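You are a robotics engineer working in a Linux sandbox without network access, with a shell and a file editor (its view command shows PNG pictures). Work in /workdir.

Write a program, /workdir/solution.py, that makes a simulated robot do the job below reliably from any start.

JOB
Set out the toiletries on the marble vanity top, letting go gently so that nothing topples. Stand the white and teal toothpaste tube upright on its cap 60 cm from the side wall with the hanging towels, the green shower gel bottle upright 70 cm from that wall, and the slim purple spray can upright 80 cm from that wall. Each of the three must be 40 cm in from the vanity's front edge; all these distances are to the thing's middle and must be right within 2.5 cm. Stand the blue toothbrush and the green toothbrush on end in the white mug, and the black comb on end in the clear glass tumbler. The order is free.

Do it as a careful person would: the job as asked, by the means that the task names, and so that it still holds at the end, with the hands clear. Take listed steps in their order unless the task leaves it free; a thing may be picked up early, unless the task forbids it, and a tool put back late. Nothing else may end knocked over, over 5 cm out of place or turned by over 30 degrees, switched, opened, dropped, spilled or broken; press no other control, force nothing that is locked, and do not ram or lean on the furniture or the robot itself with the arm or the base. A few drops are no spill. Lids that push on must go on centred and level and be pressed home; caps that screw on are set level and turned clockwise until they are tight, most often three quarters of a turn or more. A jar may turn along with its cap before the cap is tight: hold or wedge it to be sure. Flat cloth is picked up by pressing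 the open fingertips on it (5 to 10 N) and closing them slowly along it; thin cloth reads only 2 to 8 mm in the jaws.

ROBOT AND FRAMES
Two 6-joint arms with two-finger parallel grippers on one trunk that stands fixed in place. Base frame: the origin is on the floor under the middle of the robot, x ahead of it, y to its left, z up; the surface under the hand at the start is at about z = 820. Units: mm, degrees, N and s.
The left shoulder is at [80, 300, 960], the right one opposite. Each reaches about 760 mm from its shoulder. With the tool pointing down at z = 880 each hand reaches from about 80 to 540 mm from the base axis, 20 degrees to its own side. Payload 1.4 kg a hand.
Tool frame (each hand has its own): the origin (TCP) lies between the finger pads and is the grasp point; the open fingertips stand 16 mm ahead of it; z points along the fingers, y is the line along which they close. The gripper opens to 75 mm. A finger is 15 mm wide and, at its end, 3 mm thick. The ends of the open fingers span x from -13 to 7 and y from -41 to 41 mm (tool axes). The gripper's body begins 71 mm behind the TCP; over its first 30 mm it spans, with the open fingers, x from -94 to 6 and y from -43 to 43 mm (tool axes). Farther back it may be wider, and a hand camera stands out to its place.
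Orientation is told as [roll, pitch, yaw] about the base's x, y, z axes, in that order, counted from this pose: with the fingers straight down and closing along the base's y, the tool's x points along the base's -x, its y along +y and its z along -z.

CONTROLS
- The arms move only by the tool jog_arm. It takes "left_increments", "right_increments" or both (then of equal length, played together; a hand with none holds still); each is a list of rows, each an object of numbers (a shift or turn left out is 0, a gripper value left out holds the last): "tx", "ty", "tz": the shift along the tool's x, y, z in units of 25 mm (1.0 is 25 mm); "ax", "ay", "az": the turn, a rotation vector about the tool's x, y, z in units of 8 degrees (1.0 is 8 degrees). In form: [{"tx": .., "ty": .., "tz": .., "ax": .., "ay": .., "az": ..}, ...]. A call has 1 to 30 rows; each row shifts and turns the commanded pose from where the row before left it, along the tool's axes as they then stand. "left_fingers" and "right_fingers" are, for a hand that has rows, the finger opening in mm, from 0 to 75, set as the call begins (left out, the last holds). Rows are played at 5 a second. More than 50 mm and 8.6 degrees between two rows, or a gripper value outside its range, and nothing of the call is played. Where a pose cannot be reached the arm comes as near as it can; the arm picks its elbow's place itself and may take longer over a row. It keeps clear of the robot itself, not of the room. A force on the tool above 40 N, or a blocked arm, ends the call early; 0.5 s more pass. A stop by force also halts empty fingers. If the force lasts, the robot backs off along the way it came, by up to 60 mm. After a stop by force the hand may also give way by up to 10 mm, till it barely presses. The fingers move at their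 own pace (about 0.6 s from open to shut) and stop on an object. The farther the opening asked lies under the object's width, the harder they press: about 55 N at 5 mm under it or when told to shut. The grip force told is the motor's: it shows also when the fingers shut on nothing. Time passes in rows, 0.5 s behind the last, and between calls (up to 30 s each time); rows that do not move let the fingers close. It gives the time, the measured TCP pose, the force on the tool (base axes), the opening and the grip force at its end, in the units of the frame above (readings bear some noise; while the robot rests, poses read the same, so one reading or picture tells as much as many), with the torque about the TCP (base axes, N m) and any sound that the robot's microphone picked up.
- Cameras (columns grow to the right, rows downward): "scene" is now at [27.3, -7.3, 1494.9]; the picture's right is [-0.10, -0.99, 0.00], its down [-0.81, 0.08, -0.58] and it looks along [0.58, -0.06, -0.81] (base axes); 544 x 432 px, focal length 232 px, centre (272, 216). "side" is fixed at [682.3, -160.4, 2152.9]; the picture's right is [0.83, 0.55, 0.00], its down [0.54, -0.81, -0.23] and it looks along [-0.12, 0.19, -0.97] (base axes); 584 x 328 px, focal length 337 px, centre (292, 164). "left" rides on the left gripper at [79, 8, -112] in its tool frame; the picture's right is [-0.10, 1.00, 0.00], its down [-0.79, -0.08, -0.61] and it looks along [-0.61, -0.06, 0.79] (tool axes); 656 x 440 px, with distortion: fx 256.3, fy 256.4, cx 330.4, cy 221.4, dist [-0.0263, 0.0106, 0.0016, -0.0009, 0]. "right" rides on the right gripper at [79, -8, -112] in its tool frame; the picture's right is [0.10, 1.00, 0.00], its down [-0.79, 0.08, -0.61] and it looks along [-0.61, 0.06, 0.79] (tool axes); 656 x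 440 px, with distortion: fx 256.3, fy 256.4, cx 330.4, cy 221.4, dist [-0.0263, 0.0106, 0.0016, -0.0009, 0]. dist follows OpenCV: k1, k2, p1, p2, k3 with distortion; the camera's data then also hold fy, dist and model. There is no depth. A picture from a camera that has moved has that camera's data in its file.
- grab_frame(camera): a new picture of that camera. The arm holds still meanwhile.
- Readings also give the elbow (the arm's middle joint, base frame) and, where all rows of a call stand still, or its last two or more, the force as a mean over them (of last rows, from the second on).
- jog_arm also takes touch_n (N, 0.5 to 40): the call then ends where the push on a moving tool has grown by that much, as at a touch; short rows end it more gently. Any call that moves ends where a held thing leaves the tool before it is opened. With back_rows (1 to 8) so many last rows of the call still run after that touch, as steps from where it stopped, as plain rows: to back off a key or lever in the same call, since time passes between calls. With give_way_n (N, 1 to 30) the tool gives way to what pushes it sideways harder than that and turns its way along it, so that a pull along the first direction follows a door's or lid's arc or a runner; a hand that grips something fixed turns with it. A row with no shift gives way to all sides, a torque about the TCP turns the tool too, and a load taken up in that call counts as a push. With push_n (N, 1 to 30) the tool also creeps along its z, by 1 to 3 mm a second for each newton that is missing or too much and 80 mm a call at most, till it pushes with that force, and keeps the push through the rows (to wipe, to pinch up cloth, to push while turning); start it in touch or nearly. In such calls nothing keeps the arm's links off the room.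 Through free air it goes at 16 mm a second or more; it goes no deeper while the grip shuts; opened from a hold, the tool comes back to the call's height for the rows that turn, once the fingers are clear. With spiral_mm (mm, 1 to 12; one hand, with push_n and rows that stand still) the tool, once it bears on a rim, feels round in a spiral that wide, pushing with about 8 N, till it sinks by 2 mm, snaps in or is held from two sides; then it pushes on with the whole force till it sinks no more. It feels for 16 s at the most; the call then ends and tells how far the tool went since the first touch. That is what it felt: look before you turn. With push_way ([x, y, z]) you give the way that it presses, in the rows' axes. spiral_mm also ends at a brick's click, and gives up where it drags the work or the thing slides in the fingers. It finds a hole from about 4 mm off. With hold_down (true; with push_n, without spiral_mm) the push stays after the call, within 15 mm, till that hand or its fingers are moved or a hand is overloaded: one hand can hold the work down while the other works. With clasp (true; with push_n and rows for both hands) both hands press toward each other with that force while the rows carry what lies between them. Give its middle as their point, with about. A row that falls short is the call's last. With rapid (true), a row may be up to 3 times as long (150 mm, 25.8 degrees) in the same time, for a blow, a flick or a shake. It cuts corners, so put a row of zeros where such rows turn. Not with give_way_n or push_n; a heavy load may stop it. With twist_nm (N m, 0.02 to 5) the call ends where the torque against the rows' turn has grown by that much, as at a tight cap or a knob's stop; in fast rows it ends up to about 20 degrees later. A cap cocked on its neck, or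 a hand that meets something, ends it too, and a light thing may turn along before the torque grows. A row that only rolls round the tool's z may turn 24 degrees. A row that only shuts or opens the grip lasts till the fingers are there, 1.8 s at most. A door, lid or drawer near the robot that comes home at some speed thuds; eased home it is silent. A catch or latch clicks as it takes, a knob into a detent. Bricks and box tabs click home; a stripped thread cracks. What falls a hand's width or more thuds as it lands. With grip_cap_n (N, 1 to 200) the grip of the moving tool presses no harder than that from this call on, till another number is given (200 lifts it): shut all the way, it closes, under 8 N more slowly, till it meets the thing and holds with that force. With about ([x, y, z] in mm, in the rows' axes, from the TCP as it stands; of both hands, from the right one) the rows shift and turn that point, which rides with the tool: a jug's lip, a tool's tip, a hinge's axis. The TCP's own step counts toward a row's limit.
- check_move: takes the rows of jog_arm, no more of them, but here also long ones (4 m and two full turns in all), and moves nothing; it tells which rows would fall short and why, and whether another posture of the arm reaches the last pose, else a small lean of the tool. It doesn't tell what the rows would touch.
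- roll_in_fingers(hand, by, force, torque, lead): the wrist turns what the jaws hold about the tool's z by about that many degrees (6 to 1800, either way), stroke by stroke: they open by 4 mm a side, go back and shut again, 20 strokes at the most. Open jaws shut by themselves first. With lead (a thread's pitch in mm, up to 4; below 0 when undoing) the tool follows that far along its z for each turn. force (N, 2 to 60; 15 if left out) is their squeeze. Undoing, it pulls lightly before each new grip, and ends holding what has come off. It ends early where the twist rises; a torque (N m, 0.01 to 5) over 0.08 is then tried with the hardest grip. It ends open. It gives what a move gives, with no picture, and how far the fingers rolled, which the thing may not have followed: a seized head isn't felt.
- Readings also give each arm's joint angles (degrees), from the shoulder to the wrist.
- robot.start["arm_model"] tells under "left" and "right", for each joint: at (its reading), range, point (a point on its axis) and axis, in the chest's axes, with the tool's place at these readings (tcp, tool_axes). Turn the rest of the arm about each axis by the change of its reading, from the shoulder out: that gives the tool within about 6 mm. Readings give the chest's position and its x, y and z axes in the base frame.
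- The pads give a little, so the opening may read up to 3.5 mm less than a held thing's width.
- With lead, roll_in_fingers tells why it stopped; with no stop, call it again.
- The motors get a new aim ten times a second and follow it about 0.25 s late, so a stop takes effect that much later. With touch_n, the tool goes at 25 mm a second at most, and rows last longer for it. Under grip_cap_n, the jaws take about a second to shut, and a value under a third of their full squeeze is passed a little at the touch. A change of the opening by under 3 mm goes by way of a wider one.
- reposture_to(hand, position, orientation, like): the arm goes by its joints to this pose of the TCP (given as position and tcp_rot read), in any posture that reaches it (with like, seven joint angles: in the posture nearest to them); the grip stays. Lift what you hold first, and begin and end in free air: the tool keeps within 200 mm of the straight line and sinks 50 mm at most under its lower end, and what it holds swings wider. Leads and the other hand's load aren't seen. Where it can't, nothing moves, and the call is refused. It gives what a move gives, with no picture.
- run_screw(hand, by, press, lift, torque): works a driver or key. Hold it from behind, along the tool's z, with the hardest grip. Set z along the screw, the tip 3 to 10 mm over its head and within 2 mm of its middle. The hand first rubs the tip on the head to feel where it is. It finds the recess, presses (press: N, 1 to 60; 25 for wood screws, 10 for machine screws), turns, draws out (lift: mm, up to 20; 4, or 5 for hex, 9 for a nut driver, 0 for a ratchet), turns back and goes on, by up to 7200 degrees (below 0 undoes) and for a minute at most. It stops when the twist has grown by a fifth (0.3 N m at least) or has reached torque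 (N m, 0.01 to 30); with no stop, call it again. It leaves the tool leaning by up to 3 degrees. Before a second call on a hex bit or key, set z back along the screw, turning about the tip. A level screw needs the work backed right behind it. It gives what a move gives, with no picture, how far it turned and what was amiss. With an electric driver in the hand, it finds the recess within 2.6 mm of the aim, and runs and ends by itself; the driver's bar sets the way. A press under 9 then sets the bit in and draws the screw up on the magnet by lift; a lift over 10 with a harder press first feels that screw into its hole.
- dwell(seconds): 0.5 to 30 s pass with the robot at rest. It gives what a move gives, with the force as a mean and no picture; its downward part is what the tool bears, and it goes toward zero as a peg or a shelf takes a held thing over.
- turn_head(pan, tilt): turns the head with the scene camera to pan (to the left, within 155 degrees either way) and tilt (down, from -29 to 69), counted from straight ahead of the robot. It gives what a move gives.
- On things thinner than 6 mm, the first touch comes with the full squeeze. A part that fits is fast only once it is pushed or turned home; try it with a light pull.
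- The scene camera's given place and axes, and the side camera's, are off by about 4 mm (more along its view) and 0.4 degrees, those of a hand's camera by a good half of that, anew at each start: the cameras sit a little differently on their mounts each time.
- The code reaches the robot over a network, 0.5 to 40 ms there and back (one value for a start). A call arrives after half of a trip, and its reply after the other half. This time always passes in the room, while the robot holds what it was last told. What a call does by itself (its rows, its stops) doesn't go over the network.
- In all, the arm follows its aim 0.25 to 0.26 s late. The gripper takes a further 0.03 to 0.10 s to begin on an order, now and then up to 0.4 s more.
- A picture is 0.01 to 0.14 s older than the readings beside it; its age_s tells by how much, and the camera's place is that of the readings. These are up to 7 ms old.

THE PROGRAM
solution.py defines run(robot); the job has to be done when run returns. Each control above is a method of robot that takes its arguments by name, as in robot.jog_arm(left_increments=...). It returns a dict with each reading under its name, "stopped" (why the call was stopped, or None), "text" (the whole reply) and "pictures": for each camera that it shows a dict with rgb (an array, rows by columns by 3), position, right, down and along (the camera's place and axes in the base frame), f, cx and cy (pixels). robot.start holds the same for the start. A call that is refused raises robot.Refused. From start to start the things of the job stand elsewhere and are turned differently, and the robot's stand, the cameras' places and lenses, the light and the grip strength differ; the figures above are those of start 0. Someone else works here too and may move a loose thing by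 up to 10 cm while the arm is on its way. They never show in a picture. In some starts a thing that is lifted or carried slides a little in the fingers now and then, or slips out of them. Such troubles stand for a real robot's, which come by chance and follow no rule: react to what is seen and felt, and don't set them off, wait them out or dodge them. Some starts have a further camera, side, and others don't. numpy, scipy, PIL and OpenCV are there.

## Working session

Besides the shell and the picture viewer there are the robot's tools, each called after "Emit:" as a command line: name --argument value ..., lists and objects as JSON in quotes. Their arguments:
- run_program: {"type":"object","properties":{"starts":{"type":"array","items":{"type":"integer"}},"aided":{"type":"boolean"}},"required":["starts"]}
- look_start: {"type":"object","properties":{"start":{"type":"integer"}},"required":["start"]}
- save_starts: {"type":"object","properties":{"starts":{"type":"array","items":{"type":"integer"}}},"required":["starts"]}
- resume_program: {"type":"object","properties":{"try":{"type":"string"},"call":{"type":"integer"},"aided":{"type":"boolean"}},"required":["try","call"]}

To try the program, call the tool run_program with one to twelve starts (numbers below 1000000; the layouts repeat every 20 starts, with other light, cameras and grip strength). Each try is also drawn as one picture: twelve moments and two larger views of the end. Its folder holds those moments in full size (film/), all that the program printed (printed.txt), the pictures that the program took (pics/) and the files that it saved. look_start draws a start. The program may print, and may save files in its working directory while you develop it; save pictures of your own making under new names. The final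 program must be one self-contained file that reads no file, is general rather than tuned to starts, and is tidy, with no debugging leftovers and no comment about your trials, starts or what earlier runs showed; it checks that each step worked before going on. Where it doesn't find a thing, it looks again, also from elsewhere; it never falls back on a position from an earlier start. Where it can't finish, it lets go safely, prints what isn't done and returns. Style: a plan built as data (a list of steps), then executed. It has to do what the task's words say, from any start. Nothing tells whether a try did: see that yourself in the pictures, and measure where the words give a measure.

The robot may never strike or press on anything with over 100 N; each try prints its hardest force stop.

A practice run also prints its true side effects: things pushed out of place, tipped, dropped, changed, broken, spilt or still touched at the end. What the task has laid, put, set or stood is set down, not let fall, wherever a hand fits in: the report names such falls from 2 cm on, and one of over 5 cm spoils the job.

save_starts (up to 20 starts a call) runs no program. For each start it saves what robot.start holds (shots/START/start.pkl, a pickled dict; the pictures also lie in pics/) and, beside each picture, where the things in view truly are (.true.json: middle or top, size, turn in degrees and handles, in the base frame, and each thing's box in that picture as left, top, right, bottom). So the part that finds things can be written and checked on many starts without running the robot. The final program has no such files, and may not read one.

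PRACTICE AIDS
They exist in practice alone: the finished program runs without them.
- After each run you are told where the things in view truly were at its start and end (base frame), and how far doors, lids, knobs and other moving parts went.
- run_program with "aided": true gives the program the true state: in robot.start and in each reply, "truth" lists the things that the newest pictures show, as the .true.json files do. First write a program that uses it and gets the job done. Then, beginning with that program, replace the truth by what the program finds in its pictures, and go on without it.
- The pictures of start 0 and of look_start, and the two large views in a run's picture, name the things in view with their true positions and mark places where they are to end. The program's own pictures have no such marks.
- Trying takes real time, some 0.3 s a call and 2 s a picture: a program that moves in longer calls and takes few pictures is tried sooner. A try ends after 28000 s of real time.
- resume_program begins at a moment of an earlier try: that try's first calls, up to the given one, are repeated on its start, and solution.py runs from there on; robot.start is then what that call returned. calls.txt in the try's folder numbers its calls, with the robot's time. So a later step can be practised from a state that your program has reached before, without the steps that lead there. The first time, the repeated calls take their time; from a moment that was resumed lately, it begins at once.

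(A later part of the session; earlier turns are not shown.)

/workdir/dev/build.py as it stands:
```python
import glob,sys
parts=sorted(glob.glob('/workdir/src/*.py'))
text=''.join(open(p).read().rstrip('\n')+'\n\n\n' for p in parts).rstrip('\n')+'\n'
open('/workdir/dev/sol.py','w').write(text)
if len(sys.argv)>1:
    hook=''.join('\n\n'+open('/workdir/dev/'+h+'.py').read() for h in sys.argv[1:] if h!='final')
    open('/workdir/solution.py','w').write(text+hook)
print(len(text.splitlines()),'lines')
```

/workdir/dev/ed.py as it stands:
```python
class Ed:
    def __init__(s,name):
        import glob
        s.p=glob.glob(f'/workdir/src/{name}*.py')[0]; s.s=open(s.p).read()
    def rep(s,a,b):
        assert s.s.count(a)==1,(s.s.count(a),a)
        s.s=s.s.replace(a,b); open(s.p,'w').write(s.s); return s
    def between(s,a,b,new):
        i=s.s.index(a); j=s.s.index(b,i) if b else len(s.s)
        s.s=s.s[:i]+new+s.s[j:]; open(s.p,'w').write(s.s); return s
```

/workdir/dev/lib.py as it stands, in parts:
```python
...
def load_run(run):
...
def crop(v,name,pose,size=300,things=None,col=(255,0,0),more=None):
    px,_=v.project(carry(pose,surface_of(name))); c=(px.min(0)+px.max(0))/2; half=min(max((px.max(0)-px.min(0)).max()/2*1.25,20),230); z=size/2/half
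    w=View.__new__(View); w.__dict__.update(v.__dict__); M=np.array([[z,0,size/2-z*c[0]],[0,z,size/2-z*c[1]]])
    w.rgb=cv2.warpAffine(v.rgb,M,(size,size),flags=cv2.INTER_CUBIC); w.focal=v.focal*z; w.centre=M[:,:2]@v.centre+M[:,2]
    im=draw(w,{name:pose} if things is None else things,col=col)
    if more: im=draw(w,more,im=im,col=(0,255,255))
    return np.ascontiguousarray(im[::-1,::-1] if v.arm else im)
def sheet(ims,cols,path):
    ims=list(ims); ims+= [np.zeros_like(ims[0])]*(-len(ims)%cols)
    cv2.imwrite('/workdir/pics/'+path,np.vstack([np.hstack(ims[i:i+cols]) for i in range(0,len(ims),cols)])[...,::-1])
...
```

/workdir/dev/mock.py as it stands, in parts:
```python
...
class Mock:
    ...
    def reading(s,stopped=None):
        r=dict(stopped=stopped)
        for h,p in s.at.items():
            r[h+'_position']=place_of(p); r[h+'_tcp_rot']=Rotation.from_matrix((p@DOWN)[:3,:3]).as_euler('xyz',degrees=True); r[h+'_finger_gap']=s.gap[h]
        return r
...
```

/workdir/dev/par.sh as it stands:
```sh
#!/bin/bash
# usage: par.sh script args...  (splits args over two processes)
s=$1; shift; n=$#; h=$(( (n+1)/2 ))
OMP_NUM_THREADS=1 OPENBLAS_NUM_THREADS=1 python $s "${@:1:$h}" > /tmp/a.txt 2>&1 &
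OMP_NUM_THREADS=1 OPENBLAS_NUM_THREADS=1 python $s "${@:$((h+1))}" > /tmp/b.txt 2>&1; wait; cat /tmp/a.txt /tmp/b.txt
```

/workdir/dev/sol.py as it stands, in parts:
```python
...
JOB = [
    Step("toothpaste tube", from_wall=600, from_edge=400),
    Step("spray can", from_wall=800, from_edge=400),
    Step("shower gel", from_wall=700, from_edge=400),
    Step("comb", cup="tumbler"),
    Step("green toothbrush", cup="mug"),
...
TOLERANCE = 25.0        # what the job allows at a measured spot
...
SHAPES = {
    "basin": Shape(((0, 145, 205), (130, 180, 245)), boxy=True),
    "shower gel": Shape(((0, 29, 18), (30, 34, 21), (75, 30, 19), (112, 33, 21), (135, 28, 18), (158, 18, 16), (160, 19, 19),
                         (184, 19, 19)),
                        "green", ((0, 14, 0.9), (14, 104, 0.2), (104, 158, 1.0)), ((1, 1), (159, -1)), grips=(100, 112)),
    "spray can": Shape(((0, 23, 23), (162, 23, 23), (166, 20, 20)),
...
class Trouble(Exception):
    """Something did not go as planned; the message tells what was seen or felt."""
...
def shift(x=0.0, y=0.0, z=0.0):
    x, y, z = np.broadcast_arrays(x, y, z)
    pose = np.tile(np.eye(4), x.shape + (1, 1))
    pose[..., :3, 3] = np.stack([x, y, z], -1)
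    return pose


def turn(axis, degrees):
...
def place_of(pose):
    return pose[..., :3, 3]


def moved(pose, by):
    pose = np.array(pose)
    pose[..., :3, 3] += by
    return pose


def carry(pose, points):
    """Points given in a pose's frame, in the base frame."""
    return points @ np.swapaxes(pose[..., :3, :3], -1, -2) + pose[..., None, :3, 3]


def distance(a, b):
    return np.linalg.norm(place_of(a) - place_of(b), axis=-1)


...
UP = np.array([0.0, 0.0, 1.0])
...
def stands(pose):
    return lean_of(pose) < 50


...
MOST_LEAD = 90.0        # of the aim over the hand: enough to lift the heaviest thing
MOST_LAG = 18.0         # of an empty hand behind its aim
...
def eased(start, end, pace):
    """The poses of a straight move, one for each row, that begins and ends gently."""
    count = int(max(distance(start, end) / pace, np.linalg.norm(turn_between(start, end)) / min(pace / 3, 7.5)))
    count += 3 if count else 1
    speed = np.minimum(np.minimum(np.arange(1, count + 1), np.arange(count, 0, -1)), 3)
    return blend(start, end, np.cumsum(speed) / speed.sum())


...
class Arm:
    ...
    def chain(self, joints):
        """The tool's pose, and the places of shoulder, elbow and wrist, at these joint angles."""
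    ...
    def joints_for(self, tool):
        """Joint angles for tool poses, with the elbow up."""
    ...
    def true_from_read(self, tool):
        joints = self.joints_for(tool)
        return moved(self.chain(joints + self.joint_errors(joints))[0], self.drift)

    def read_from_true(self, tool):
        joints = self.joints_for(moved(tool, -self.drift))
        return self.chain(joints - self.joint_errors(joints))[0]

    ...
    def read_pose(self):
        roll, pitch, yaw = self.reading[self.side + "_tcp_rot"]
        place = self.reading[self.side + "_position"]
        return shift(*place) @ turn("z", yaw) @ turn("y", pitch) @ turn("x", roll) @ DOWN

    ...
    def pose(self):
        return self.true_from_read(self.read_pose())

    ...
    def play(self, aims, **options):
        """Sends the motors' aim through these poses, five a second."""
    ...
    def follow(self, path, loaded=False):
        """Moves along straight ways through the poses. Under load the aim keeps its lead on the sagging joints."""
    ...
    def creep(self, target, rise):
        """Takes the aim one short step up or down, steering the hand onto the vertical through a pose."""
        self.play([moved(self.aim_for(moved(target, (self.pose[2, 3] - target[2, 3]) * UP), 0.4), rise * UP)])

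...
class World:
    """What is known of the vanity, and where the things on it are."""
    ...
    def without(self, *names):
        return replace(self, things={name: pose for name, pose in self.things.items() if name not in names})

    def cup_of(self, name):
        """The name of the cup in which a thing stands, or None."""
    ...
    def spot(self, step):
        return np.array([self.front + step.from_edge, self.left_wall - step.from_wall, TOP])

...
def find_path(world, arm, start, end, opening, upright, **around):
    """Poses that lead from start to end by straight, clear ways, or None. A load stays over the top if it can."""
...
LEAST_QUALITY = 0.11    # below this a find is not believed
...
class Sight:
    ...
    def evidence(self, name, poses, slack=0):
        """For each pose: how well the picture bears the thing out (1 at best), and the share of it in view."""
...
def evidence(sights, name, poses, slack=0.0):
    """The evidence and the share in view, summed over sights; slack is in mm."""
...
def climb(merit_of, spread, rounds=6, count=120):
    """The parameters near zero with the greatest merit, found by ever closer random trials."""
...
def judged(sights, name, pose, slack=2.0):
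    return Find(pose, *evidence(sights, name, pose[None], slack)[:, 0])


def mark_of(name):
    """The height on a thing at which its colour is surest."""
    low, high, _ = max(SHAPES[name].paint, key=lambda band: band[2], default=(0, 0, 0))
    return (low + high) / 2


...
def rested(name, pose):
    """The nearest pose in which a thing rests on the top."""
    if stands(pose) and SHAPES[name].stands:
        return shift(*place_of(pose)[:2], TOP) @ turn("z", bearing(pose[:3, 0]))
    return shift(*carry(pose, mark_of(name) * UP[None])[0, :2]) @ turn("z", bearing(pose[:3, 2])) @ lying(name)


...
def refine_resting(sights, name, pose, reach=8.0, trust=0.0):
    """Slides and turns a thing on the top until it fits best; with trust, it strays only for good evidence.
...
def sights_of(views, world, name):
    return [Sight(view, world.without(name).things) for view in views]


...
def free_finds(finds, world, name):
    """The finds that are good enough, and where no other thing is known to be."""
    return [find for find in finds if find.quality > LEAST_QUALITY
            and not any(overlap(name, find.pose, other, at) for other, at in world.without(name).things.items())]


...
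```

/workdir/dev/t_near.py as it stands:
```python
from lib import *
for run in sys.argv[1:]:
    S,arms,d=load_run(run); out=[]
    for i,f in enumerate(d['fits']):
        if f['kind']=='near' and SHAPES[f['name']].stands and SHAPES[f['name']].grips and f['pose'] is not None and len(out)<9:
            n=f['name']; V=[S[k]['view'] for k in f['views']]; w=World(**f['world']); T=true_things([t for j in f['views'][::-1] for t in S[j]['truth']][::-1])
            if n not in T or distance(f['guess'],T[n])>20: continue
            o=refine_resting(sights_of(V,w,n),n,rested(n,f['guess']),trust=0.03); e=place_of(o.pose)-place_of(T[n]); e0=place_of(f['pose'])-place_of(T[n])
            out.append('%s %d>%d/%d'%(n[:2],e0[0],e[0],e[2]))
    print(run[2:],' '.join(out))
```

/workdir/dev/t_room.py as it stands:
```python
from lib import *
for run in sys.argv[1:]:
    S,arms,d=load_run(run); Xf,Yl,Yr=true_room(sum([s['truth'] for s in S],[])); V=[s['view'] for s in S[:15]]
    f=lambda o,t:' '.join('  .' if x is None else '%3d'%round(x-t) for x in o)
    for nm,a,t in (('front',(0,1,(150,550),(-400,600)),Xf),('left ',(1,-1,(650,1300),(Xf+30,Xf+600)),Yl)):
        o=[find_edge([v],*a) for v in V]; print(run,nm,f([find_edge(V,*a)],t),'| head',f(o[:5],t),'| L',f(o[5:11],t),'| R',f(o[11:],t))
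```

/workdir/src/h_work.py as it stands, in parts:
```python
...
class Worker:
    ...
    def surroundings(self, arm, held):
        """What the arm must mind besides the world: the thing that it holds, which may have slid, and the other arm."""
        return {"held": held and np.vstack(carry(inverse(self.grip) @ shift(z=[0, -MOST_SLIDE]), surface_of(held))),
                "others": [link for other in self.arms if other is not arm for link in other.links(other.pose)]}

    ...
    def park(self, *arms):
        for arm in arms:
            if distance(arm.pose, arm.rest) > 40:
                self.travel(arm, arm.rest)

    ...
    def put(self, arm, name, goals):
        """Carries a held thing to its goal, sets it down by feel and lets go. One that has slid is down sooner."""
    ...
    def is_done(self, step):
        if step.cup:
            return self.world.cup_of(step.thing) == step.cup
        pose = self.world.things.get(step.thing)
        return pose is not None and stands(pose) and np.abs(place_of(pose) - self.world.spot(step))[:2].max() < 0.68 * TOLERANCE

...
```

```bash
cd /workdir/dev; python - <<'E'
from ed import Ed
Ed('f_fit').rep('''    pivot, change = carry(pose, mark_of(name) * UP[None])[0], np.zeros(4)
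''','''    pivot, change = carry(pose, mark_of(name) * UP[None])[0], np.zeros(4)
    ways = np.eye(3)
    if rising:
        ray = place_of(pose) - place_of(sights[0].view.pose)
        ways[2] = ray / min(ray[2], -0.3 * np.linalg.norm(ray))
''').rep("shift(*(pivot + changes[:, :3]).T)","shift(*(pivot + changes[:, :3] @ ways).T)").rep("A tall thing may also rise or sink a little, or else an error in the camera's height would pass for distance.","A tall thing may also go a little along the first line of sight, or an error in the camera's height would pass for distance.")
E
python build.py; ./par.sh t_near.py 010_start42 010_start50 010_start56 010_start57 014_start62 014_start63 014_start66 014_start76 017_start62 017_start63 017_start80 017_start87; python - <<'E'
from lib import *
ims=[]
for run in ['014_start76','017_start62','017_start63','017_start80','017_start87']:
    S,arms,d=load_run(run); k=0
    for f in d['fits']:
        if f['kind']=='near' and f['name']=='toothpaste tube' and k<2:
            k+=1; v=S[f['views'][0]]['view']; n=f['name']; p=refine_resting(sights_of([v],World(**f['world']),n),n,rested(n,f['guess']),trust=0.03).pose
            ims.append(crop(v,n,p,440)[:,80:360])
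sheet(ims,5,'a.png')
E
```

```text
1869 lines
0_start42 sh -2>-5/2 sh -6>-7/1 sh -1>-2/0 to 4>3/1 to 32>0/3 to 5>6/-1 to 30>0/4 to 2>5/-2 to 5>9/-4
0_start50 to 7>4/3 to 11>8/2 to 10>7/3 sp 0>0/0 sp 0>1/1 sp -3>-3/0 sh 4>6/-2 sh 5>7/-1 sh -5>-1/-2
0_start56 sp -2>0/-2 sp 0>0/0 sp 0>0/-2 to 3>10/-6 to 126>2/0 sh 0>0/0 sh 4>5/0 sh 0>4/-3
0_start57 sp 2>3/-2 sp 2>2/0 sp 2>4/-3 sh 0>0/-1 sh 2>2/0 sh 0>-1/0 sh -1>0/-1 sh 5>5/0 sh -7>6/-4
4_start62 sh 0>-1/0 sh -1>0/-2 sh 0>0/0 to 4>7/-2 to 4>10/-4 to 5>10/-4 to 5>6/-1 to 4>10/-4 to 5>13/-7
4_start63 to 4>3/1 to 2>2/2 to 7>12/-3 sh -1>0/-1 sh -4>-1/-3 sh -2>0/-2 sh -1>-1/0 sh -3>0/-3 sh -3>1/-1
4_start66 sp 0>0/-1 sp -1>0/-2 sp -2>0/-2 to 1>3/-4 to 0>2/-1 to 0>4/-3 sh -5>-3/0 sh -6>-4/-1 sh -2>0/-3
4_start76 sp 0>2/-2 sp -3>5/-7 sp -3>0/-3 to 2>11/-7 to 1>10/-7 to 2>7/-4 sh -3>-2/0 sh -6>-1/-3 sh -2>0/-1
7_start62 sp 1>3/-2 sp 0>4/-4 sp 2>4/-1 sh 0>-1/0 sh 0>-1/0 sh 0>2/0 to 4>9/-4 to 5>16/-8 to 5>12/-5
7_start63 to 2>8/-5 to 1>6/-3 to 8>13/-4 sh 0>0/1 sh -3>-1/-2 sh 0>1/-1 sh 2>4/-2 sh -2>0/-1 sh 1>0/1
7_start80 to 2>0/2 to 1>1/0 to 2>7/-3 sh -3>-1/-1 sh -6>-4/-1 sh -3>-1/-1 sp -2>-1/-1 sp -3>-1/-1 sp -2>0/-2
7_start87 sp -4>-2/-2 sp -6>-5/-1 sp 4>3/-8 sh -11>5/-6 sh -11>-9/-2 sh -11>-9/-1 to -7>6/-12 to -3>3/-5 to -8>4/-12
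```

View /workdir/pics/a.png

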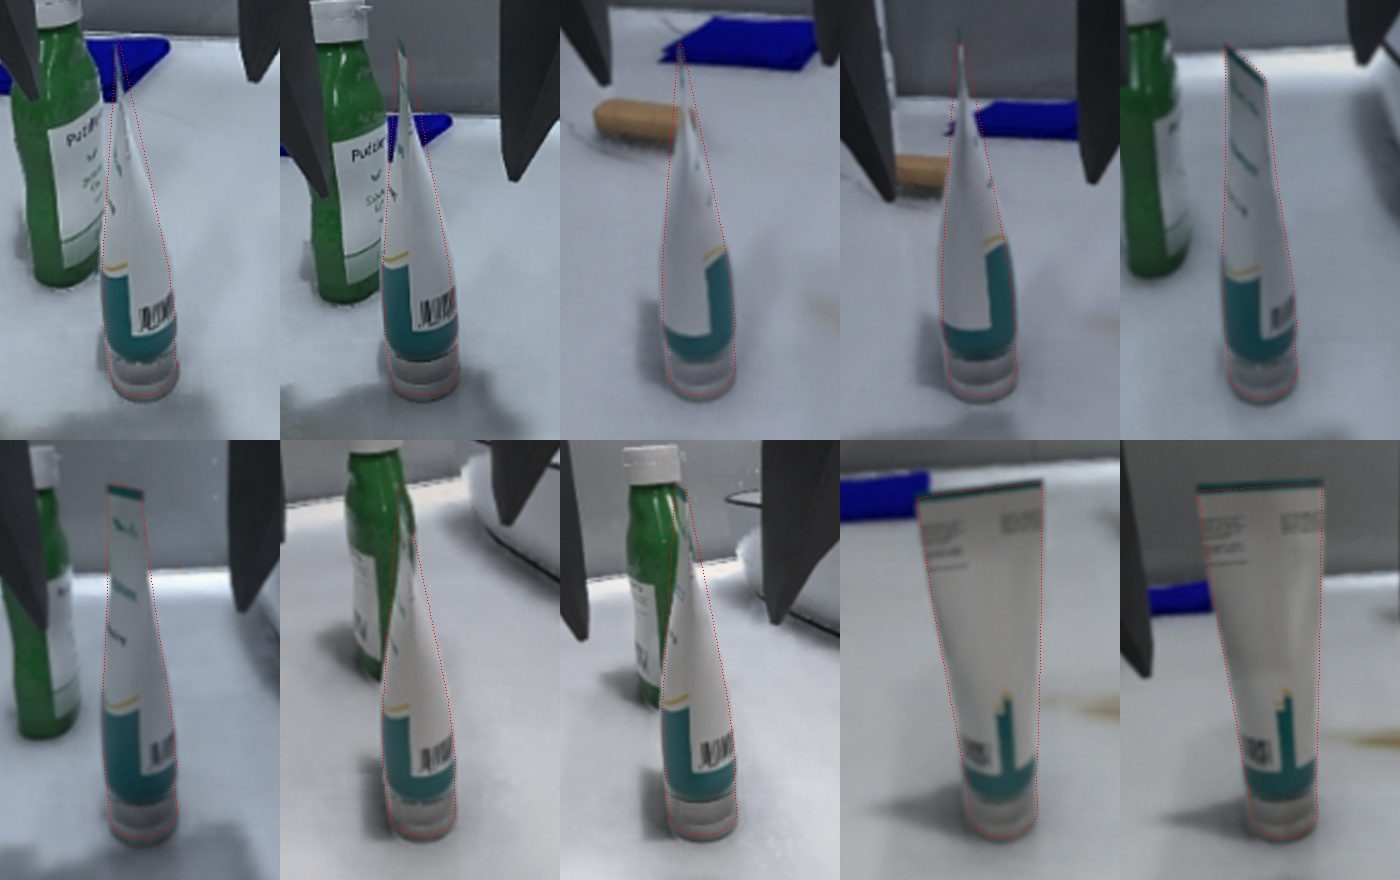

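```bash
cd /workdir/dev; python - <<'E'
from ed import Ed
Ed('f_fit').between("def refine_resting","def search_top",'''def refine_resting(sights, name, pose, reach=8.0, trust=0.0):
    """Slides and turns a thing on the top until it fits best; with trust, it strays only for good evidence."""
    turning = 3 * (SHAPES[name].flat and name != "basin") if stands(pose) else 1
    pivot, change = carry(pose, mark_of(name) * UP[None])[0], np.zeros(3)

    def varied(changes):
        return shift(*(pivot + changes * (1, 1, 0)).T) @ turn("z", changes[:, 2]) @ moved(pose, -pivot)

    def merit(changes, slack):
        return evidence(sights, name, varied(changes), slack)[0] - trust * np.log1p((changes / 6)**2).sum(1)

    for slack in (reach / 2, reach / 4):
        change += climb(lambda steps: merit(change + steps, slack), np.array([1.5, 1.5, turning]) * slack, rounds=4, count=70)
    return judged(sights, name, varied(change[None])[0])


''').rep('''    finds = [find for find in finds if find.score > 1.2 * unmoved.score + 0.05 and find.quality > 1.2 * unmoved.quality] + [unmoved]
    return next(iter(free_finds(finds, world, name)), None)''','''    plain = max(1.2 * unmoved.quality, 2 * LEAST_QUALITY)
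    finds = [find for find in finds if find.score > 1.2 * unmoved.score + 0.05 and find.quality > plain]
    return next(iter(free_finds(finds + [unmoved], world, name)), None)''')
Ed('a_').rep("(((0, 29, 18), (30, 34, 21)","(((0, 32, 19), (30, 34, 21)").rep("(((0, 17, 17), (22, 17, 17), (26, 18, 18), (60, 21, 16), (110, 25, 9.5), (165, 28, 1.5)),","(((0, 17, 17), (21, 17, 17), (26, 18, 18), (60, 21, 16), (110, 25, 8), (140, 27, 3), (165, 28, 1)),").rep('''((22, 38, 1.0), (38, 75, 0.15)), ((22, 1),)''','''((20, 37, 1.0), (37, 75, 0.15)), ((20, 1),)''')
Ed('d_').rep("error = np.hypot(4 * np.hypot(1, slope), 1.0","error = np.hypot((9 if view.arm else 4) * np.hypot(1, slope), 1.0")
Ed('b_').rep('''    def within_reach(self''','''    @property
    def loaded(self):
        return self.reading[self.side + "_gripper_force"] > 4

    def within_reach(self''').rep('''five a second."""''','''five a second. Gives False where a load has stalled the arm on the way."""''').rep('''            short = [text for key, text in self.reading.items() if "out of reach" in key]
            if self.reading["stopped"] or short:
                self.aim = self.read_pose()
                raise Trouble(f"the {self.side} arm halted: {self.reading['stopped'] or short[0]}")
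''','''            halt = self.reading["stopped"] or next((text for key, text in self.reading.items() if "out of reach" in key), None)
            if halt:
                self.aim = self.read_pose()
                if self.loaded and "blocked" in halt:
                    return False
                raise Trouble(f"the {self.side} arm halted: {halt}")
        return True
''').between("    def follow(","    def aim_for",'''    def follow(self, path):
        """Moves along straight ways through the poses. Under load the aim keeps its lead on the sagging joints."""
        start = self.read_pose() if self.loaded else self.aim
        lead = self.joints_for(self.aim) - self.joints_for(start)
        poses, here = [], self.true_from_read(start)
        for there in path:
            poses.extend(eased(here, there, 24 if self.loaded else 36))
            here = there
        arrived = self.play(self.chain(self.joints_for(self.read_from_true(np.array(poses))) + lead)[0])
        if not self.loaded and distance(self.aim, self.read_pose()) > MOST_LAG:    # after a halt the aim is not known for sure
            self.aim = self.read_pose()
        return arrived

''').rep('''        while self.pose[2, 3] < start[2, 3] + height - 6:
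            if distance(self.aim, self.read_pose()) > MOST_LEAD:
                raise Trouble(f"the {self.side} hand does not rise")
            self.creep(start, 11)
''','''        for _ in range(int((height + MOST_LEAD) / 11) + 2):
            self.creep(start, 11)
            if self.pose[2, 3] > start[2, 3] + height - 6:
                return
        raise Trouble(f"the {self.side} hand does not rise")
''')
Ed('h_').rep('''        path = find_path(self.world.without(held), arm, arm.pose, target, arm.opening, upright, **self.surroundings(arm, held))
        if path is None:
            raise Trouble(f"no clear way for the {arm.side} arm")
        arm.follow(path, loaded=bool(held))
''','''        for _ in range(3):
            path = find_path(self.world.without(held), arm, arm.pose, target, arm.opening, upright, **self.surroundings(arm, held))
            if path and arm.follow(path):
                return
        raise Trouble(f"no clear way for the {arm.side} arm")
''')
E
grep -n "troubles\|is_done\|MOST_TR" ../src/h_work.py; python build.py; ./par.sh t_near.py 010_start42 010_start50 010_start56 010_start57 014_start62 014_start63 014_start66 014_start76 017_start62 017_start63 017_start80 017_start87 | sed 's#/0##g';  python t_room.py 017_start62 017_start63 017_start80 017_start87 013_start65 013_start78 010_start56 010_start50 014_start63 | cut -c1-22 | paste - -; grep -o "left_gripper_force[^,]*" -r ../runs/017_start62/calls.txt | head -3; head -c 600 ../runs/017_start62/calls.txt
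```

```text
6:MOST_TRANSFERS = 40
7:MOST_TROUBLES = 6                               # with one thing
22:        self.troubles = Counter()
319:            self.troubles[move.thing] += 1
326:    def is_done(self, step):
333:        return (not self.is_done(step) and self.troubles[step.thing] < MOST_TROUBLES and not self.world.cup_of(step.thing)
339:        for _ in range(MOST_TRANSFERS):
359:    left = [step.thing for step in JOB if worker.world is None or not worker.is_done(step)]
1871 lines
0_start42 sh -2>0 sh -6>-6 sh -1>0 to 4>5 to 32>2 to 5>5 to 30>-2 to 2>3 to 5>6
0_start50 to 7>8 to 11>12 to 10>12 sp 0>0 sp 0>0 sp -3>-3 sh 4>1 sh 5>6 sh -5>-2
0_start56 sp -2>-2 sp 0>0 sp 0>0 to 3>4 to 126>2 sh 0>0 sh 4>3 sh 0>2
0_start57 sp 2>2 sp 2>2 sp 2>2 sh 0>0 sh 2>3 sh 0>1 sh -1>-3 sh 5>5 sh -7>-4
4_start62 sh 0>1 sh -1>0 sh 0>1 to 4>5 to 4>6 to 5>6 to 5>5 to 4>5 to 5>5
4_start63 to 4>4 to 2>2 to 7>9 sh -1>0 sh -4>-2 sh -2>-1 sh -1>-1 sh -3>-1 sh -3>0
4_start66 sp 0>0 sp -1>-1 sp -2>-2 to 1>1 to 0>0 to 0>0 sh -5>-4 sh -6>-4 sh -2>-1
4_start76 sp 0>0 sp -3>-3 sp -3>-3 to 2>4 to 1>2 to 2>3 sh -3>0 sh -6>-2 sh -2>0
7_start62 sp 1>1 sp 0>0 sp 2>2 sh 0>0 sh 0>0 sh 0>3 to 4>5 to 5>6 to 5>5
7_start63 to 2>3 to 1>1 to 8>9 sh 0>2 sh -3>-1 sh 0>0 sh 2>0 sh -2>0 sh 1>3
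7_start80 to 2>2 to 1>1 to 2>2 sh -3>-1 sh -6>-4 sh -3>-1 sp -2>-2 sp -3>-3 sp -2>-2
7_start87 sp -4>-4 sp -6>-6 sp 4>4 sh -11>-7 sh -11>-9 sh -11>-9 to -7>-6 to -3>-3 to -8>-7
017_start62 front   1 	017_start62 left   -4 
017_start63 front   4 	017_start63 left    7 
017_start80 front   2 	017_start80 left    9 
017_start87 front   1 	017_start87 left   -3 
013_start65 front   1 	013_start65 left   10 
013_start78 front   0 	013_start78 left    3 
010_start56 front   2 	010_start56 left    5 
010_start50 front   3 	010_start50 left    2 
014_start63 front   4 	014_start63 left    0 
1 1.6 s turn_head
2 2.9 s dwell
3 3.0 s grab_frame
4 4.2 s turn_head
5 5.6 s dwell
6 5.6 s grab_frame
7 9.2 s jog_arm
8 12.3 s jog_arm
9 13.5 s turn_head
10 14.8 s dwell
11 14.8 s grab_frame
12 16.4 s turn_head
13 17.7 s dwell
14 17.7 s grab_frame
15 19.1 s turn_head
16 20.4 s dwell
17 20.4 s grab_frame
18 23.3 s jog_arm
19 24.6 s dwell
20 24.6 s grab_frame
21 26.8 s jog_arm
22 28.1 s dwell
23 28.2 s grab_frame
24 30.4 s jog_arm
25 31.7 s dwell
26 31.7 s grab_frame
27 34.7 s jog_arm
28 36.1 s dwell
29 36.1 s grab_frame
30 37.7 s jog_arm
31 39.0 s dwell
32 39.0 s grab_frame
33 41.8 s jog_arm
34
```

```bash
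cd /workdir/dev; python - <<'E'
from ed import Ed
Ed('a_').rep("(((0, 17, 17), (21, 17, 17),","(((0, 16, 16), (22, 17, 17),").rep('''((20, 37, 1.0), (37, 75, 0.15)), ((20, 1),)''','''((23, 38, 1.0), (38, 75, 0.15)), ((23, 1),)''')
Ed('b_').rep('''    @property
    def loaded(self):
        return self.reading[self.side + "_gripper_force"] > 4

''','').rep('''        self.reading = robot.start
''','''        self.reading, self.loaded = robot.start, False
''').rep('''force=200, rows=2):
''','''force=200, rows=2):
        self.loaded = False
''').rep('''"_fingers": 0.0})
''','''"_fingers": 0.0})
        self.loaded = True
''')
Ed('h_').rep("MOST_TROUBLES = 6                               # with one thing","MOST_TRIES = 8                                  # with one thing").rep("self.troubles = Counter()","self.tries, self.placings = Counter(), Counter()").rep('''        try:
            self.park(*(arm for''','''        self.tries[move.thing] += 1
        try:
            self.park(*(arm for''').rep('''            self.put(move.arm, move.thing, move.goals)
''','''            self.put(move.arm, move.thing, move.goals)
            self.placings[move.thing] += self.is_done(next(step for step in JOB if step.thing == move.thing), 2 * TOLERANCE)
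''').rep('''            self.troubles[move.thing] += 1
''','').between("    def is_done","    def work_through",'''    def is_done(self, step, within=TOLERANCE):
        if step.cup:
            return self.world.cup_of(step.thing) == step.cup
        pose = self.world.things.get(step.thing)
        return pose is not None and stands(pose) and np.abs(place_of(pose) - self.world.spot(step))[:2].max() < within

    def can_try(self, step):
        """Whether a step is still to be done and can be; a thing that stands only just within the limit gets a second go."""
        name = step.thing
        return (not self.is_done(step, TOLERANCE if self.placings[name] > 1 else 0.7 * TOLERANCE) and self.tries[name] < MOST_TRIES
                and not self.world.cup_of(name) and all(needed in self.world.things for needed in (name, step.cup) if needed))

''')
E
sed -n '/def carry_out/,/^def run/p' ../src/h_work.py
```

```text
    def carry_out(self, move):
        self.tries[move.thing] += 1
        try:
            self.park(*(arm for arm in self.arms if arm is not move.arm))
            self.take(move)
            self.put(move.arm, move.thing, move.goals)
            self.placings[move.thing] += self.is_done(next(step for step in JOB if step.thing == move.thing), 2 * TOLERANCE)
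        except Trouble as trouble:
            print(f"Trouble with the {move.thing}: {trouble}.")
            with suppress(Trouble):
                self.recover(move)
            self.survey()

    # -------- the job

    def is_done(self, step, within=TOLERANCE):
        if step.cup:
            return self.world.cup_of(step.thing) == step.cup
        pose = self.world.things.get(step.thing)
        return pose is not None and stands(pose) and np.abs(place_of(pose) - self.world.spot(step))[:2].max() < within

    def can_try(self, step):
        """Whether a step is still to be done and can be; a thing that stands only just within the limit gets a second go."""
        name = step.thing
        return (not self.is_done(step, TOLERANCE if self.placings[name] > 1 else 0.7 * TOLERANCE) and self.tries[name] < MOST_TRIES
                and not self.world.cup_of(name) and all(needed in self.world.things for needed in (name, step.cup) if needed))

    def work_through(self, steps):
        """Does what is left of the steps, until a fresh look at the whole top shows nothing more to do."""
        surveyed = False
        for _ in range(MOST_TRANSFERS):
            left = [step for step in steps if self.can_try(step)]
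            move = next(filter(None, (planner.next_transfer(self.world, left) for planner in self.planners)), None)
            if move:
                self.carry_out(move)
            elif surveyed:
                return
            else:
                self.survey()
            surveyed = not move
        self.park(*self.arms)


def run(robot):
```

```bash
cd /workdir/dev; python - <<'E'
from ed import Ed
Ed('h_').rep("self.tries, self.placings = Counter(), Counter()","self.tries = Counter()").rep('''            self.placings[move.thing] += self.is_done(next(step for step in JOB if step.thing == move.thing), 2 * TOLERANCE)
''','').between("    def can_try","    def work_through",'''    def can_try(self, step):
        """Whether a step is still to be done and can be; a thing that stands only just within the limit gets another go."""
        tries, known = self.tries[step.thing], all(name in self.world.things for name in (step.thing, step.cup) if name)
        return (known and tries < MOST_TRIES and not self.world.cup_of(step.thing)
                and not self.is_done(step, 0.7 * TOLERANCE if tries < 3 else TOLERANCE))

''')
E
python build.py truthlib log; ./par.sh mock.py 3 7
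```

```text
1871 lines
3 t27 c255   tooL17 shoL23 sprL23 comR19 greL21 bluL19 OK
7 t27 c253   sprL23 shoL23 tooL12 comR5 greL17 bluL13 OK
```

Emit:
run_program --starts '[81,84,85,88,89,91]' --aided true

```text
start 81: the program ran to its end; ended at 649 s after 546 calls; force stops 0; side effects: none; picture: runs/018_start81/film.png
truly, at the start (base frame, mm): shower gel bottle middle [672.0, 329.0, 908.0], turned 0.0 degrees; vanity top top [830.0, 530.0, 820.0], turned -90.0 degrees; hair spray can middle [588.0, 65.0, 897.0], turned -43.0 degrees; toothpaste tube middle [582.0, 161.0, 902.0], turned 112.0 degrees; toothbrush middle [470.0, -10.0, 828.0], turned -90.0 degrees; mug middle [564.0, -120.0, 867.0], turned 95.0 degrees; toothbrush middle [400.0, -10.0, 828.0], turned -90.0 degrees; comb middle [388.0, -223.0, 822.0], turned -70.0 degrees; tumbler middle [536.0, -354.0, 866.0], turned -102.0 degrees; middle vanity drawer middle [467.0, 310.0, 733.0], slid to 0.0 (shut 0.0, open 300.0); right vanity drawer middle [466.0, -228.0, 732.0], slid to 0.0 (shut 0.0, open 300.0); nail brush middle [650.0, 420.0, 837.0], turned -90.0 degrees; shower gel bottle flip lid middle [672.0, 329.0, 1000.0], turned to -0.0 degrees (shut 0.0, open 150.0); lid middle [588.0, 65.0, 964.0], turned -43.0 degrees; door lever middle [75.0, -569.0, 972.0], turned to -0.0 degrees (shut 0.0, open 35.0)
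truly, at the end (base frame, mm): shower gel bottle middle [762.0, 298.0, 908.0], turned 0.0 degrees; vanity top top [830.0, 530.0, 820.0], turned -90.0 degrees; hair spray can middle [754.0, 194.0, 897.0], turned -22.0 degrees; toothpaste tube middle [757.0, 399.0, 902.0], turned -165.0 degrees; toothbrush middle [562.0, -167.0, 919.0], turned -71.0 degrees; mug middle [563.0, -120.0, 867.0], turned 94.0 degrees; toothbrush middle [574.0, -158.0, 909.0], turned -85.0 degrees; comb middle [559.0, -359.0, 906.0], turned 167.0 degrees; tumbler middle [536.0, -354.0, 866.0], turned -102.0 degrees; door lever middle [75.0, -569.0, 972.0], turned to -0.0 degrees (shut 0.0, open 35.0); light switch middle [339.0, -540.0, 1392.0], turned to 5.0 degrees (shut -5.0, open 5.0); fan switch middle [377.0, -540.0, 1392.0], turned to -5.0 degrees (shut -5.0, open 5.0); middle vanity drawer middle [467.0, 310.0, 733.0], slid to 0.0 (shut 0.0, open 300.0); right vanity drawer middle [466.0, -228.0, 732.0], slid to 0.0 (shut 0.0, open 300.0)
truly, parts that move: middle vanity drawer slides from 0 (shut) to 300 (open) mm: 0 at the start, 0 to 0 on the way, 0 at the end; right vanity drawer slides from 0 (shut) to 300 (open) mm: 0 at the start, 0 to 0 on the way, 0 at the end; shower gel bottle flip lid turns from 0 (shut) to 150 (open) degrees: -0 at the start, -0 to -0 on the way, -0 at the end; door lever turns from 0 (shut) to 35 (open) degrees: -0 at the start, -0 to -0 on the way, -0 at the end; light switch turns from -5 (shut) to 5 (open) degrees: 5 at the start, 5 to 5 on the way, 5 at the end; fan switch turns from -5 (shut) to 5 (open) degrees: -5 at the start, -5 to -5 on the way, -5 at the end; left vanity drawer slides from 0 (shut) to 220 (open) mm: 0 at the start, 0 to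 0 on the way, 0 at the end; spray trigger turns from 0 (shut) to 24 (open) degrees: -0 at the start, -0 to -0 on the way, -0 at the end
All six things are in their places.

start 84: the program ran to its end; ended at 694 s after 587 calls; force stops 0; side effects: none; picture: runs/018_start84/film.png
truly, at the start (base frame, mm): shower gel bottle middle [667.0, 298.0, 908.0], turned 0.0 degrees; vanity top top [830.0, 530.0, 820.0], turned -90.0 degrees; hair spray can middle [552.0, 58.0, 897.0], turned -76.0 degrees; toothpaste tube middle [433.0, 159.0, 902.0], turned -2.0 degrees; toothbrush middle [470.0, 30.0, 828.0], turned -90.0 degrees; mug middle [551.0, -79.0, 867.0], turned -6.0 degrees; toothbrush middle [400.0, 30.0, 828.0], turned -90.0 degrees; comb middle [394.0, -181.0, 822.0], turned -60.0 degrees; tumbler middle [521.0, -274.0, 866.0], turned -13.0 degrees; middle vanity drawer middle [467.0, 310.0, 733.0], slid to 0.0 (shut 0.0, open 300.0); right vanity drawer middle [466.0, -228.0, 732.0], slid to 0.0 (shut 0.0, open 300.0); shower gel bottle flip lid middle [667.0, 298.0, 1000.0], turned to -0.0 degrees (shut 0.0, open 150.0); lid middle [552.0, 58.0, 964.0], turned -76.0 degrees; nail brush middle [650.0, 460.0, 837.0], turned -90.0 degrees; door lever middle [75.0, -569.0, 972.0], turned to -0.0 degrees (shut 0.0, open 35.0)
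truly, at the end (base frame, mm): shower gel bottle middle [755.0, 303.0, 908.0], turned 0.0 degrees; vanity top top [830.0, 530.0, 820.0], turned -90.0 degrees; hair spray can middle [751.0, 200.0, 897.0], turned -46.0 degrees; toothpaste tube middle [750.0, 401.0, 902.0], turned 10.0 degrees; toothbrush middle [554.0, -64.0, 910.0], turned -7.0 degrees; mug middle [551.0, -79.0, 867.0], turned -6.0 degrees; toothbrush middle [553.0, -81.0, 908.0], turned -7.0 degrees; comb middle [550.0, -278.0, 906.0], turned 177.0 degrees; tumbler middle [526.0, -276.0, 866.0], turned -10.0 degrees; door lever middle [75.0, -569.0, 972.0], turned to -0.0 degrees (shut 0.0, open 35.0); middle vanity drawer middle [467.0, 310.0, 733.0], slid to 0.0 (shut 0.0, open 300.0); right vanity drawer middle [466.0, -228.0, 732.0], slid to 0.0 (shut 0.0, open 300.0)
truly, parts that move: middle vanity drawer slides from 0 (shut) to 300 (open) mm: 0 at the start, 0 to 0 on the way, 0 at the end; right vanity drawer slides from 0 (shut) to 300 (open) mm: 0 at the start, 0 to 0 on the way, 0 at the end; shower gel bottle flip lid turns from 0 (shut) to 150 (open) degrees: -0 at the start, -0 to -0 on the way, -0 at the end; door lever turns from 0 (shut) to 35 (open) degrees: -0 at the start, -0 to -0 on the way, -0 at the end; light switch turns from -5 (shut) to 5 (open) degrees: 5 at the start, 5 to 5 on the way, 5 at the end; fan switch turns from -5 (shut) to 5 (open) degrees: -5 at the start, -5 to -5 on the way, -5 at the end; latch bolt slides from 0 (shut) to 14 (open) mm: -0 at the start, -0 to -0 on the way, -0 at the end; left vanity drawer slides from 0 (shut) to 220 (open) mm: 0 at the start, 0 to 0 on the way, 0 at the end
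All six things are in their places.

start 85: the program ran to its end; ended at 578 s after 474 calls; force stops 0; side effects: none; picture: runs/018_start85/film.png
truly, at the start (base frame, mm): shower gel bottle middle [717.0, 463.0, 908.0], turned 0.0 degrees; vanity top top [830.0, 530.0, 820.0], turned -90.0 degrees; hair spray can middle [578.0, 320.0, 897.0], turned -122.0 degrees; toothpaste tube middle [540.0, 468.0, 902.0], turned 34.0 degrees; toothbrush middle [470.0, 203.0, 828.0], turned -90.0 degrees; mug middle [491.0, 46.0, 867.0], turned 11.0 degrees; toothbrush middle [400.0, 203.0, 828.0], turned -90.0 degrees; comb middle [391.0, -75.0, 822.0], turned 95.0 degrees; tumbler middle [523.0, -145.0, 866.0], turned 160.0 degrees; right vanity drawer middle [466.0, -228.0, 732.0], slid to 0.0 (shut 0.0, open 300.0); left vanity drawer middle [468.0, 760.0, 733.0], slid to 0.0 (shut 0.0, open 220.0); middle vanity drawer middle [467.0, 310.0, 733.0], slid to 0.0 (shut 0.0, open 300.0); nail brush middle [650.0, 633.0, 837.0], turned -90.0 degrees; door lever middle [75.0, -569.0, 972.0], turned to -0.0 degrees (shut 0.0, open 35.0); lid middle [578.0, 320.0, 964.0], turned -122.0 degrees
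truly, at the end (base frame, mm): shower gel bottle middle [761.0, 309.0, 908.0], turned 0.0 degrees; vanity top top [830.0, 530.0, 820.0], turned -90.0 degrees; hair spray can middle [753.0, 207.0, 897.0], turned -130.0 degrees; toothpaste tube middle [751.0, 403.0, 902.0], turned 33.0 degrees; toothbrush middle [476.0, 9.0, 920.0], turned -60.0 degrees; mug middle [489.0, 42.0, 867.0], turned 17.0 degrees; toothbrush middle [447.0, 48.0, 903.0], turned 163.0 degrees; comb middle [546.0, -137.0, 906.0], turned -160.0 degrees; tumbler middle [523.0, -145.0, 866.0], turned 160.0 degrees; door lever middle [75.0, -569.0, 972.0], turned to -0.0 degrees (shut 0.0, open 35.0); middle vanity drawer middle [467.0, 310.0, 733.0], slid to 0.0 (shut 0.0, open 300.0); right vanity drawer middle [466.0, -228.0, 732.0], slid to 0.0 (shut 0.0, open 300.0)
truly, parts that move: right vanity drawer slides from 0 (shut) to 300 (open) mm: 0 at the start, 0 to 0 on the way, 0 at the end; left vanity drawer slides from 0 (shut) to 220 (open) mm: 0 at the start, 0 to 0 on the way, 0 at the end; middle vanity drawer slides from 0 (shut) to 300 (open) mm: 0 at the start, 0 to 0 on the way, 0 at the end; door lever turns from 0 (shut) to 35 (open) degrees: -0 at the start, -0 to -0 on the way, -0 at the end; light switch turns from -5 (shut) to 5 (open) degrees: 5 at the start, 5 to 5 on the way, 5 at the end; fan switch turns from -5 (shut) to 5 (open) degrees: -5 at the start, -5 to -5 on the way, -5 at the end; shower gel bottle flip lid turns from 0 (shut) to 150 (open) degrees: -0 at the start, -0 to -0 on the way, -0 at the end; tap lever turns from 0 (shut) to 24 (open) degrees: -0 at the start, -0 to -0 on the way, -0 at the end
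All six things are in their places.

start 88: the program ran to its end; ended at 650 s after 540 calls; force stops 0; side effects: none; picture: runs/018_start88/film.png
truly, at the start (base frame, mm): shower gel bottle middle [516.0, 360.0, 908.0], turned 0.0 degrees; vanity top top [730.0, 430.0, 820.0], turned -90.0 degrees; hair spray can middle [484.0, 242.0, 897.0], turned 92.0 degrees; toothpaste tube middle [422.0, 377.0, 902.0], turned -132.0 degrees; toothbrush middle [370.0, 172.0, 828.0], turned -90.0 degrees; mug middle [499.0, 58.0, 867.0], turned 75.0 degrees; toothbrush middle [300.0, 172.0, 828.0], turned -90.0 degrees; comb middle [307.0, -35.0, 822.0], turned 68.0 degrees; tumbler middle [457.0, -219.0, 866.0], turned 5.0 degrees; right vanity drawer middle [366.0, -328.0, 732.0], slid to 0.0 (shut 0.0, open 300.0); left vanity drawer middle [368.0, 660.0, 733.0], slid to 0.0 (shut 0.0, open 220.0); nail brush middle [550.0, 602.0, 837.0], turned -90.0 degrees; shower gel bottle flip lid middle [516.0, 360.0, 1000.0], turned to -0.0 degrees (shut 0.0, open 150.0); middle vanity drawer middle [367.0, 210.0, 733.0], slid to 0.0 (shut 0.0, open 300.0); lid middle [484.0, 242.0, 964.0], turned 92.0 degrees
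truly, at the end (base frame, mm): shower gel bottle middle [656.0, 196.0, 908.0], turned 1.0 degrees; vanity top top [730.0, 430.0, 820.0], turned -90.0 degrees; hair spray can middle [657.0, 95.0, 897.0], turned 73.0 degrees; toothpaste tube middle [660.0, 300.0, 902.0], turned -157.0 degrees; toothbrush middle [490.0, 17.0, 911.0], turned -60.0 degrees; mug middle [499.0, 58.0, 867.0], turned 75.0 degrees; toothbrush middle [504.0, 24.0, 908.0], turned -63.0 degrees; comb middle [437.0, -205.0, 906.0], turned 144.0 degrees; tumbler middle [457.0, -219.0, 866.0], turned 6.0 degrees; right vanity drawer middle [366.0, -328.0, 732.0], slid to 0.0 (shut 0.0, open 300.0); middle vanity drawer middle [367.0, 210.0, 733.0], slid to 0.0 (shut 0.0, open 300.0); shower gel bottle flip lid middle [656.0, 195.0, 1000.0], turned to -0.0 degrees (shut 0.0, open 150.0)
truly, parts that move: right vanity drawer slides from 0 (shut) to 300 (open) mm: 0 at the start, 0 to 0 on the way, 0 at the end; left vanity drawer slides from 0 (shut) to 220 (open) mm: 0 at the start, 0 to 0 on the way, 0 at the end; shower gel bottle flip lid turns from 0 (shut) to 150 (open) degrees: -0 at the start, -0 to -0 on the way, -0 at the end; middle vanity drawer slides from 0 (shut) to 300 (open) mm: 0 at the start, 0 to 0 on the way, 0 at the end; light switch turns from -5 (shut) to 5 (open) degrees: 5 at the start, 5 to 5 on the way, 5 at the end; fan switch turns from -5 (shut) to 5 (open) degrees: -5 at the start, -5 to -5 on the way, -5 at the end; tap lever turns from 0 (shut) to 24 (open) degrees: -0 at the start, -0 to -0 on the way, -0 at the end; tap temperature collar turns from -45 (shut) to 45 (open) degrees: -0 at the start, -0 to -0 on the way, -0 at the end
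Trouble with the green toothbrush: the green toothbrush is no longer as it was seen.
All six things are in their places.

start 89: the program ran to its end; ended at 728 s after 598 calls; force stops 0; side effects: none; picture: runs/018_start89/film.png
truly, at the start (base frame, mm): shower gel bottle middle [657.0, 484.0, 908.0], turned 0.0 degrees; vanity top top [780.0, 480.0, 820.0], turned -90.0 degrees; hair spray can middle [479.0, 237.0, 897.0], turned 160.0 degrees; toothpaste tube middle [421.0, 345.0, 902.0], turned -69.0 degrees; toothbrush middle [420.0, 164.0, 828.0], turned -90.0 degrees; mug middle [522.0, 125.0, 867.0], turned 70.0 degrees; toothbrush middle [350.0, 164.0, 828.0], turned -90.0 degrees; comb middle [338.0, -152.0, 822.0], turned -66.0 degrees; tumbler middle [463.0, -108.0, 866.0], turned -27.0 degrees; right vanity drawer middle [416.0, -278.0, 732.0], slid to 0.0 (shut 0.0, open 300.0); middle vanity drawer middle [417.0, 260.0, 733.0], slid to 0.0 (shut 0.0, open 300.0); lid middle [479.0, 237.0, 964.0], turned 160.0 degrees; shower gel bottle flip lid middle [657.0, 484.0, 1000.0], turned to -0.0 degrees (shut 0.0, open 150.0); nail brush middle [600.0, 594.0, 837.0], turned -90.0 degrees; left vanity drawer middle [418.0, 710.0, 733.0], slid to 0.0 (shut 0.0, open 220.0)
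truly, at the end (base frame, mm): shower gel bottle middle [713.0, 257.0, 908.0], turned -14.0 degrees; vanity top top [780.0, 480.0, 820.0], turned -90.0 degrees; hair spray can middle [709.0, 156.0, 897.0], turned 131.0 degrees; toothpaste tube middle [704.0, 357.0, 902.0], turned -83.0 degrees; toothbrush middle [504.0, 83.0, 922.0], turned -65.0 degrees; mug middle [522.0, 125.0, 867.0], turned 70.0 degrees; toothbrush middle [521.0, 80.0, 920.0], turned -81.0 degrees; comb middle [486.0, -101.0, 906.0], turned -163.0 degrees; tumbler middle [463.0, -108.0, 866.0], turned -27.0 degrees; right vanity drawer middle [416.0, -278.0, 732.0], slid to 0.0 (shut 0.0, open 300.0); middle vanity drawer middle [417.0, 260.0, 733.0], slid to 0.0 (shut 0.0, open 300.0)
truly, parts that move: right vanity drawer slides from 0 (shut) to 300 (open) mm: 0 at the start, 0 to 0 on the way, 0 at the end; middle vanity drawer slides from 0 (shut) to 300 (open) mm: 0 at the start, 0 to 0 on the way, 0 at the end; shower gel bottle flip lid turns from 0 (shut) to 150 (open) degrees: -0 at the start, -0 to -0 on the way, -0 at the end; left vanity drawer slides from 0 (shut) to 220 (open) mm: 0 at the start, 0 to 0 on the way, 0 at the end; light switch turns from -5 (shut) to 5 (open) degrees: 5 at the start, 5 to 5 on the way, 5 at the end; fan switch turns from -5 (shut) to 5 (open) degrees: -5 at the start, -5 to -5 on the way, -5 at the end; tap lever turns from 0 (shut) to 24 (open) degrees: -0 at the start, -0 to -0 on the way, -0 at the end; tap temperature collar turns from -45 (shut) to 45 (open) degrees: -0 at the start, -0 to -0 on the way, -0 at the end
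All six things are in their places.

start 91: the program ran to its end; ended at 566 s after 458 calls; force stops 0; side effects: none; picture: runs/018_start91/film.png
truly, at the start (base frame, mm): shower gel bottle middle [694.0, 317.0, 908.0], turned 0.0 degrees; vanity top top [780.0, 480.0, 820.0], turned -90.0 degrees; hair spray can middle [470.0, 119.0, 897.0], turned 91.0 degrees; toothpaste tube middle [526.0, 308.0, 902.0], turned -97.0 degrees; toothbrush middle [420.0, 58.0, 828.0], turned -90.0 degrees; mug middle [504.0, -36.0, 867.0], turned 102.0 degrees; toothbrush middle [350.0, 58.0, 828.0], turned -90.0 degrees; comb middle [351.0, -180.0, 822.0], turned -111.0 degrees; tumbler middle [497.0, -289.0, 866.0], turned 105.0 degrees; right vanity drawer middle [416.0, -278.0, 732.0], slid to 0.0 (shut 0.0, open 300.0); middle vanity drawer middle [417.0, 260.0, 733.0], slid to 0.0 (shut 0.0, open 300.0); lid middle [470.0, 119.0, 964.0], turned 91.0 degrees; nail brush middle [600.0, 488.0, 837.0], turned -90.0 degrees; shower gel bottle flip lid middle [694.0, 317.0, 1000.0], turned to -0.0 degrees (shut 0.0, open 150.0); left vanity drawer middle [418.0, 710.0, 733.0], slid to 0.0 (shut 0.0, open 220.0)
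truly, at the end (base frame, mm): shower gel bottle middle [709.0, 247.0, 908.0], turned 17.0 degrees; vanity top top [780.0, 480.0, 820.0], turned -90.0 degrees; hair spray can middle [701.0, 146.0, 897.0], turned 108.0 degrees; toothpaste tube middle [704.0, 347.0, 902.0], turned -82.0 degrees; toothbrush middle [524.0, -77.0, 920.0], turned -60.0 degrees; mug middle [504.0, -36.0, 867.0], turned 101.0 degrees; toothbrush middle [511.0, -82.0, 921.0], turned -45.0 degrees; comb middle [521.0, -293.0, 906.0], turned 170.0 degrees; tumbler middle [497.0, -289.0, 866.0], turned 105.0 degrees; door lever middle [25.0, -619.0, 972.0], turned to -0.0 degrees (shut 0.0, open 35.0); right vanity drawer middle [416.0, -278.0, 732.0], slid to 0.0 (shut 0.0, open 300.0); middle vanity drawer middle [417.0, 260.0, 733.0], slid to 0.0 (shut 0.0, open 300.0)
truly, parts that move: right vanity drawer slides from 0 (shut) to 300 (open) mm: 0 at the start, 0 to 0 on the way, 0 at the end; middle vanity drawer slides from 0 (shut) to 300 (open) mm: 0 at the start, 0 to 0 on the way, 0 at the end; shower gel bottle flip lid turns from 0 (shut) to 150 (open) degrees: -0 at the start, -0 to -0 on the way, -0 at the end; left vanity drawer slides from 0 (shut) to 220 (open) mm: 0 at the start, 0 to 0 on the way, 0 at the end; door lever turns from 0 (shut) to 35 (open) degrees: -0 at the start, -0 to -0 on the way, -0 at the end; light switch turns from -5 (shut) to 5 (open) degrees: 5 at the start, 5 to 5 on the way, 5 at the end; fan switch turns from -5 (shut) to 5 (open) degrees: -5 at the start, -5 to -5 on the way, -5 at the end
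All six things are in their places.
```

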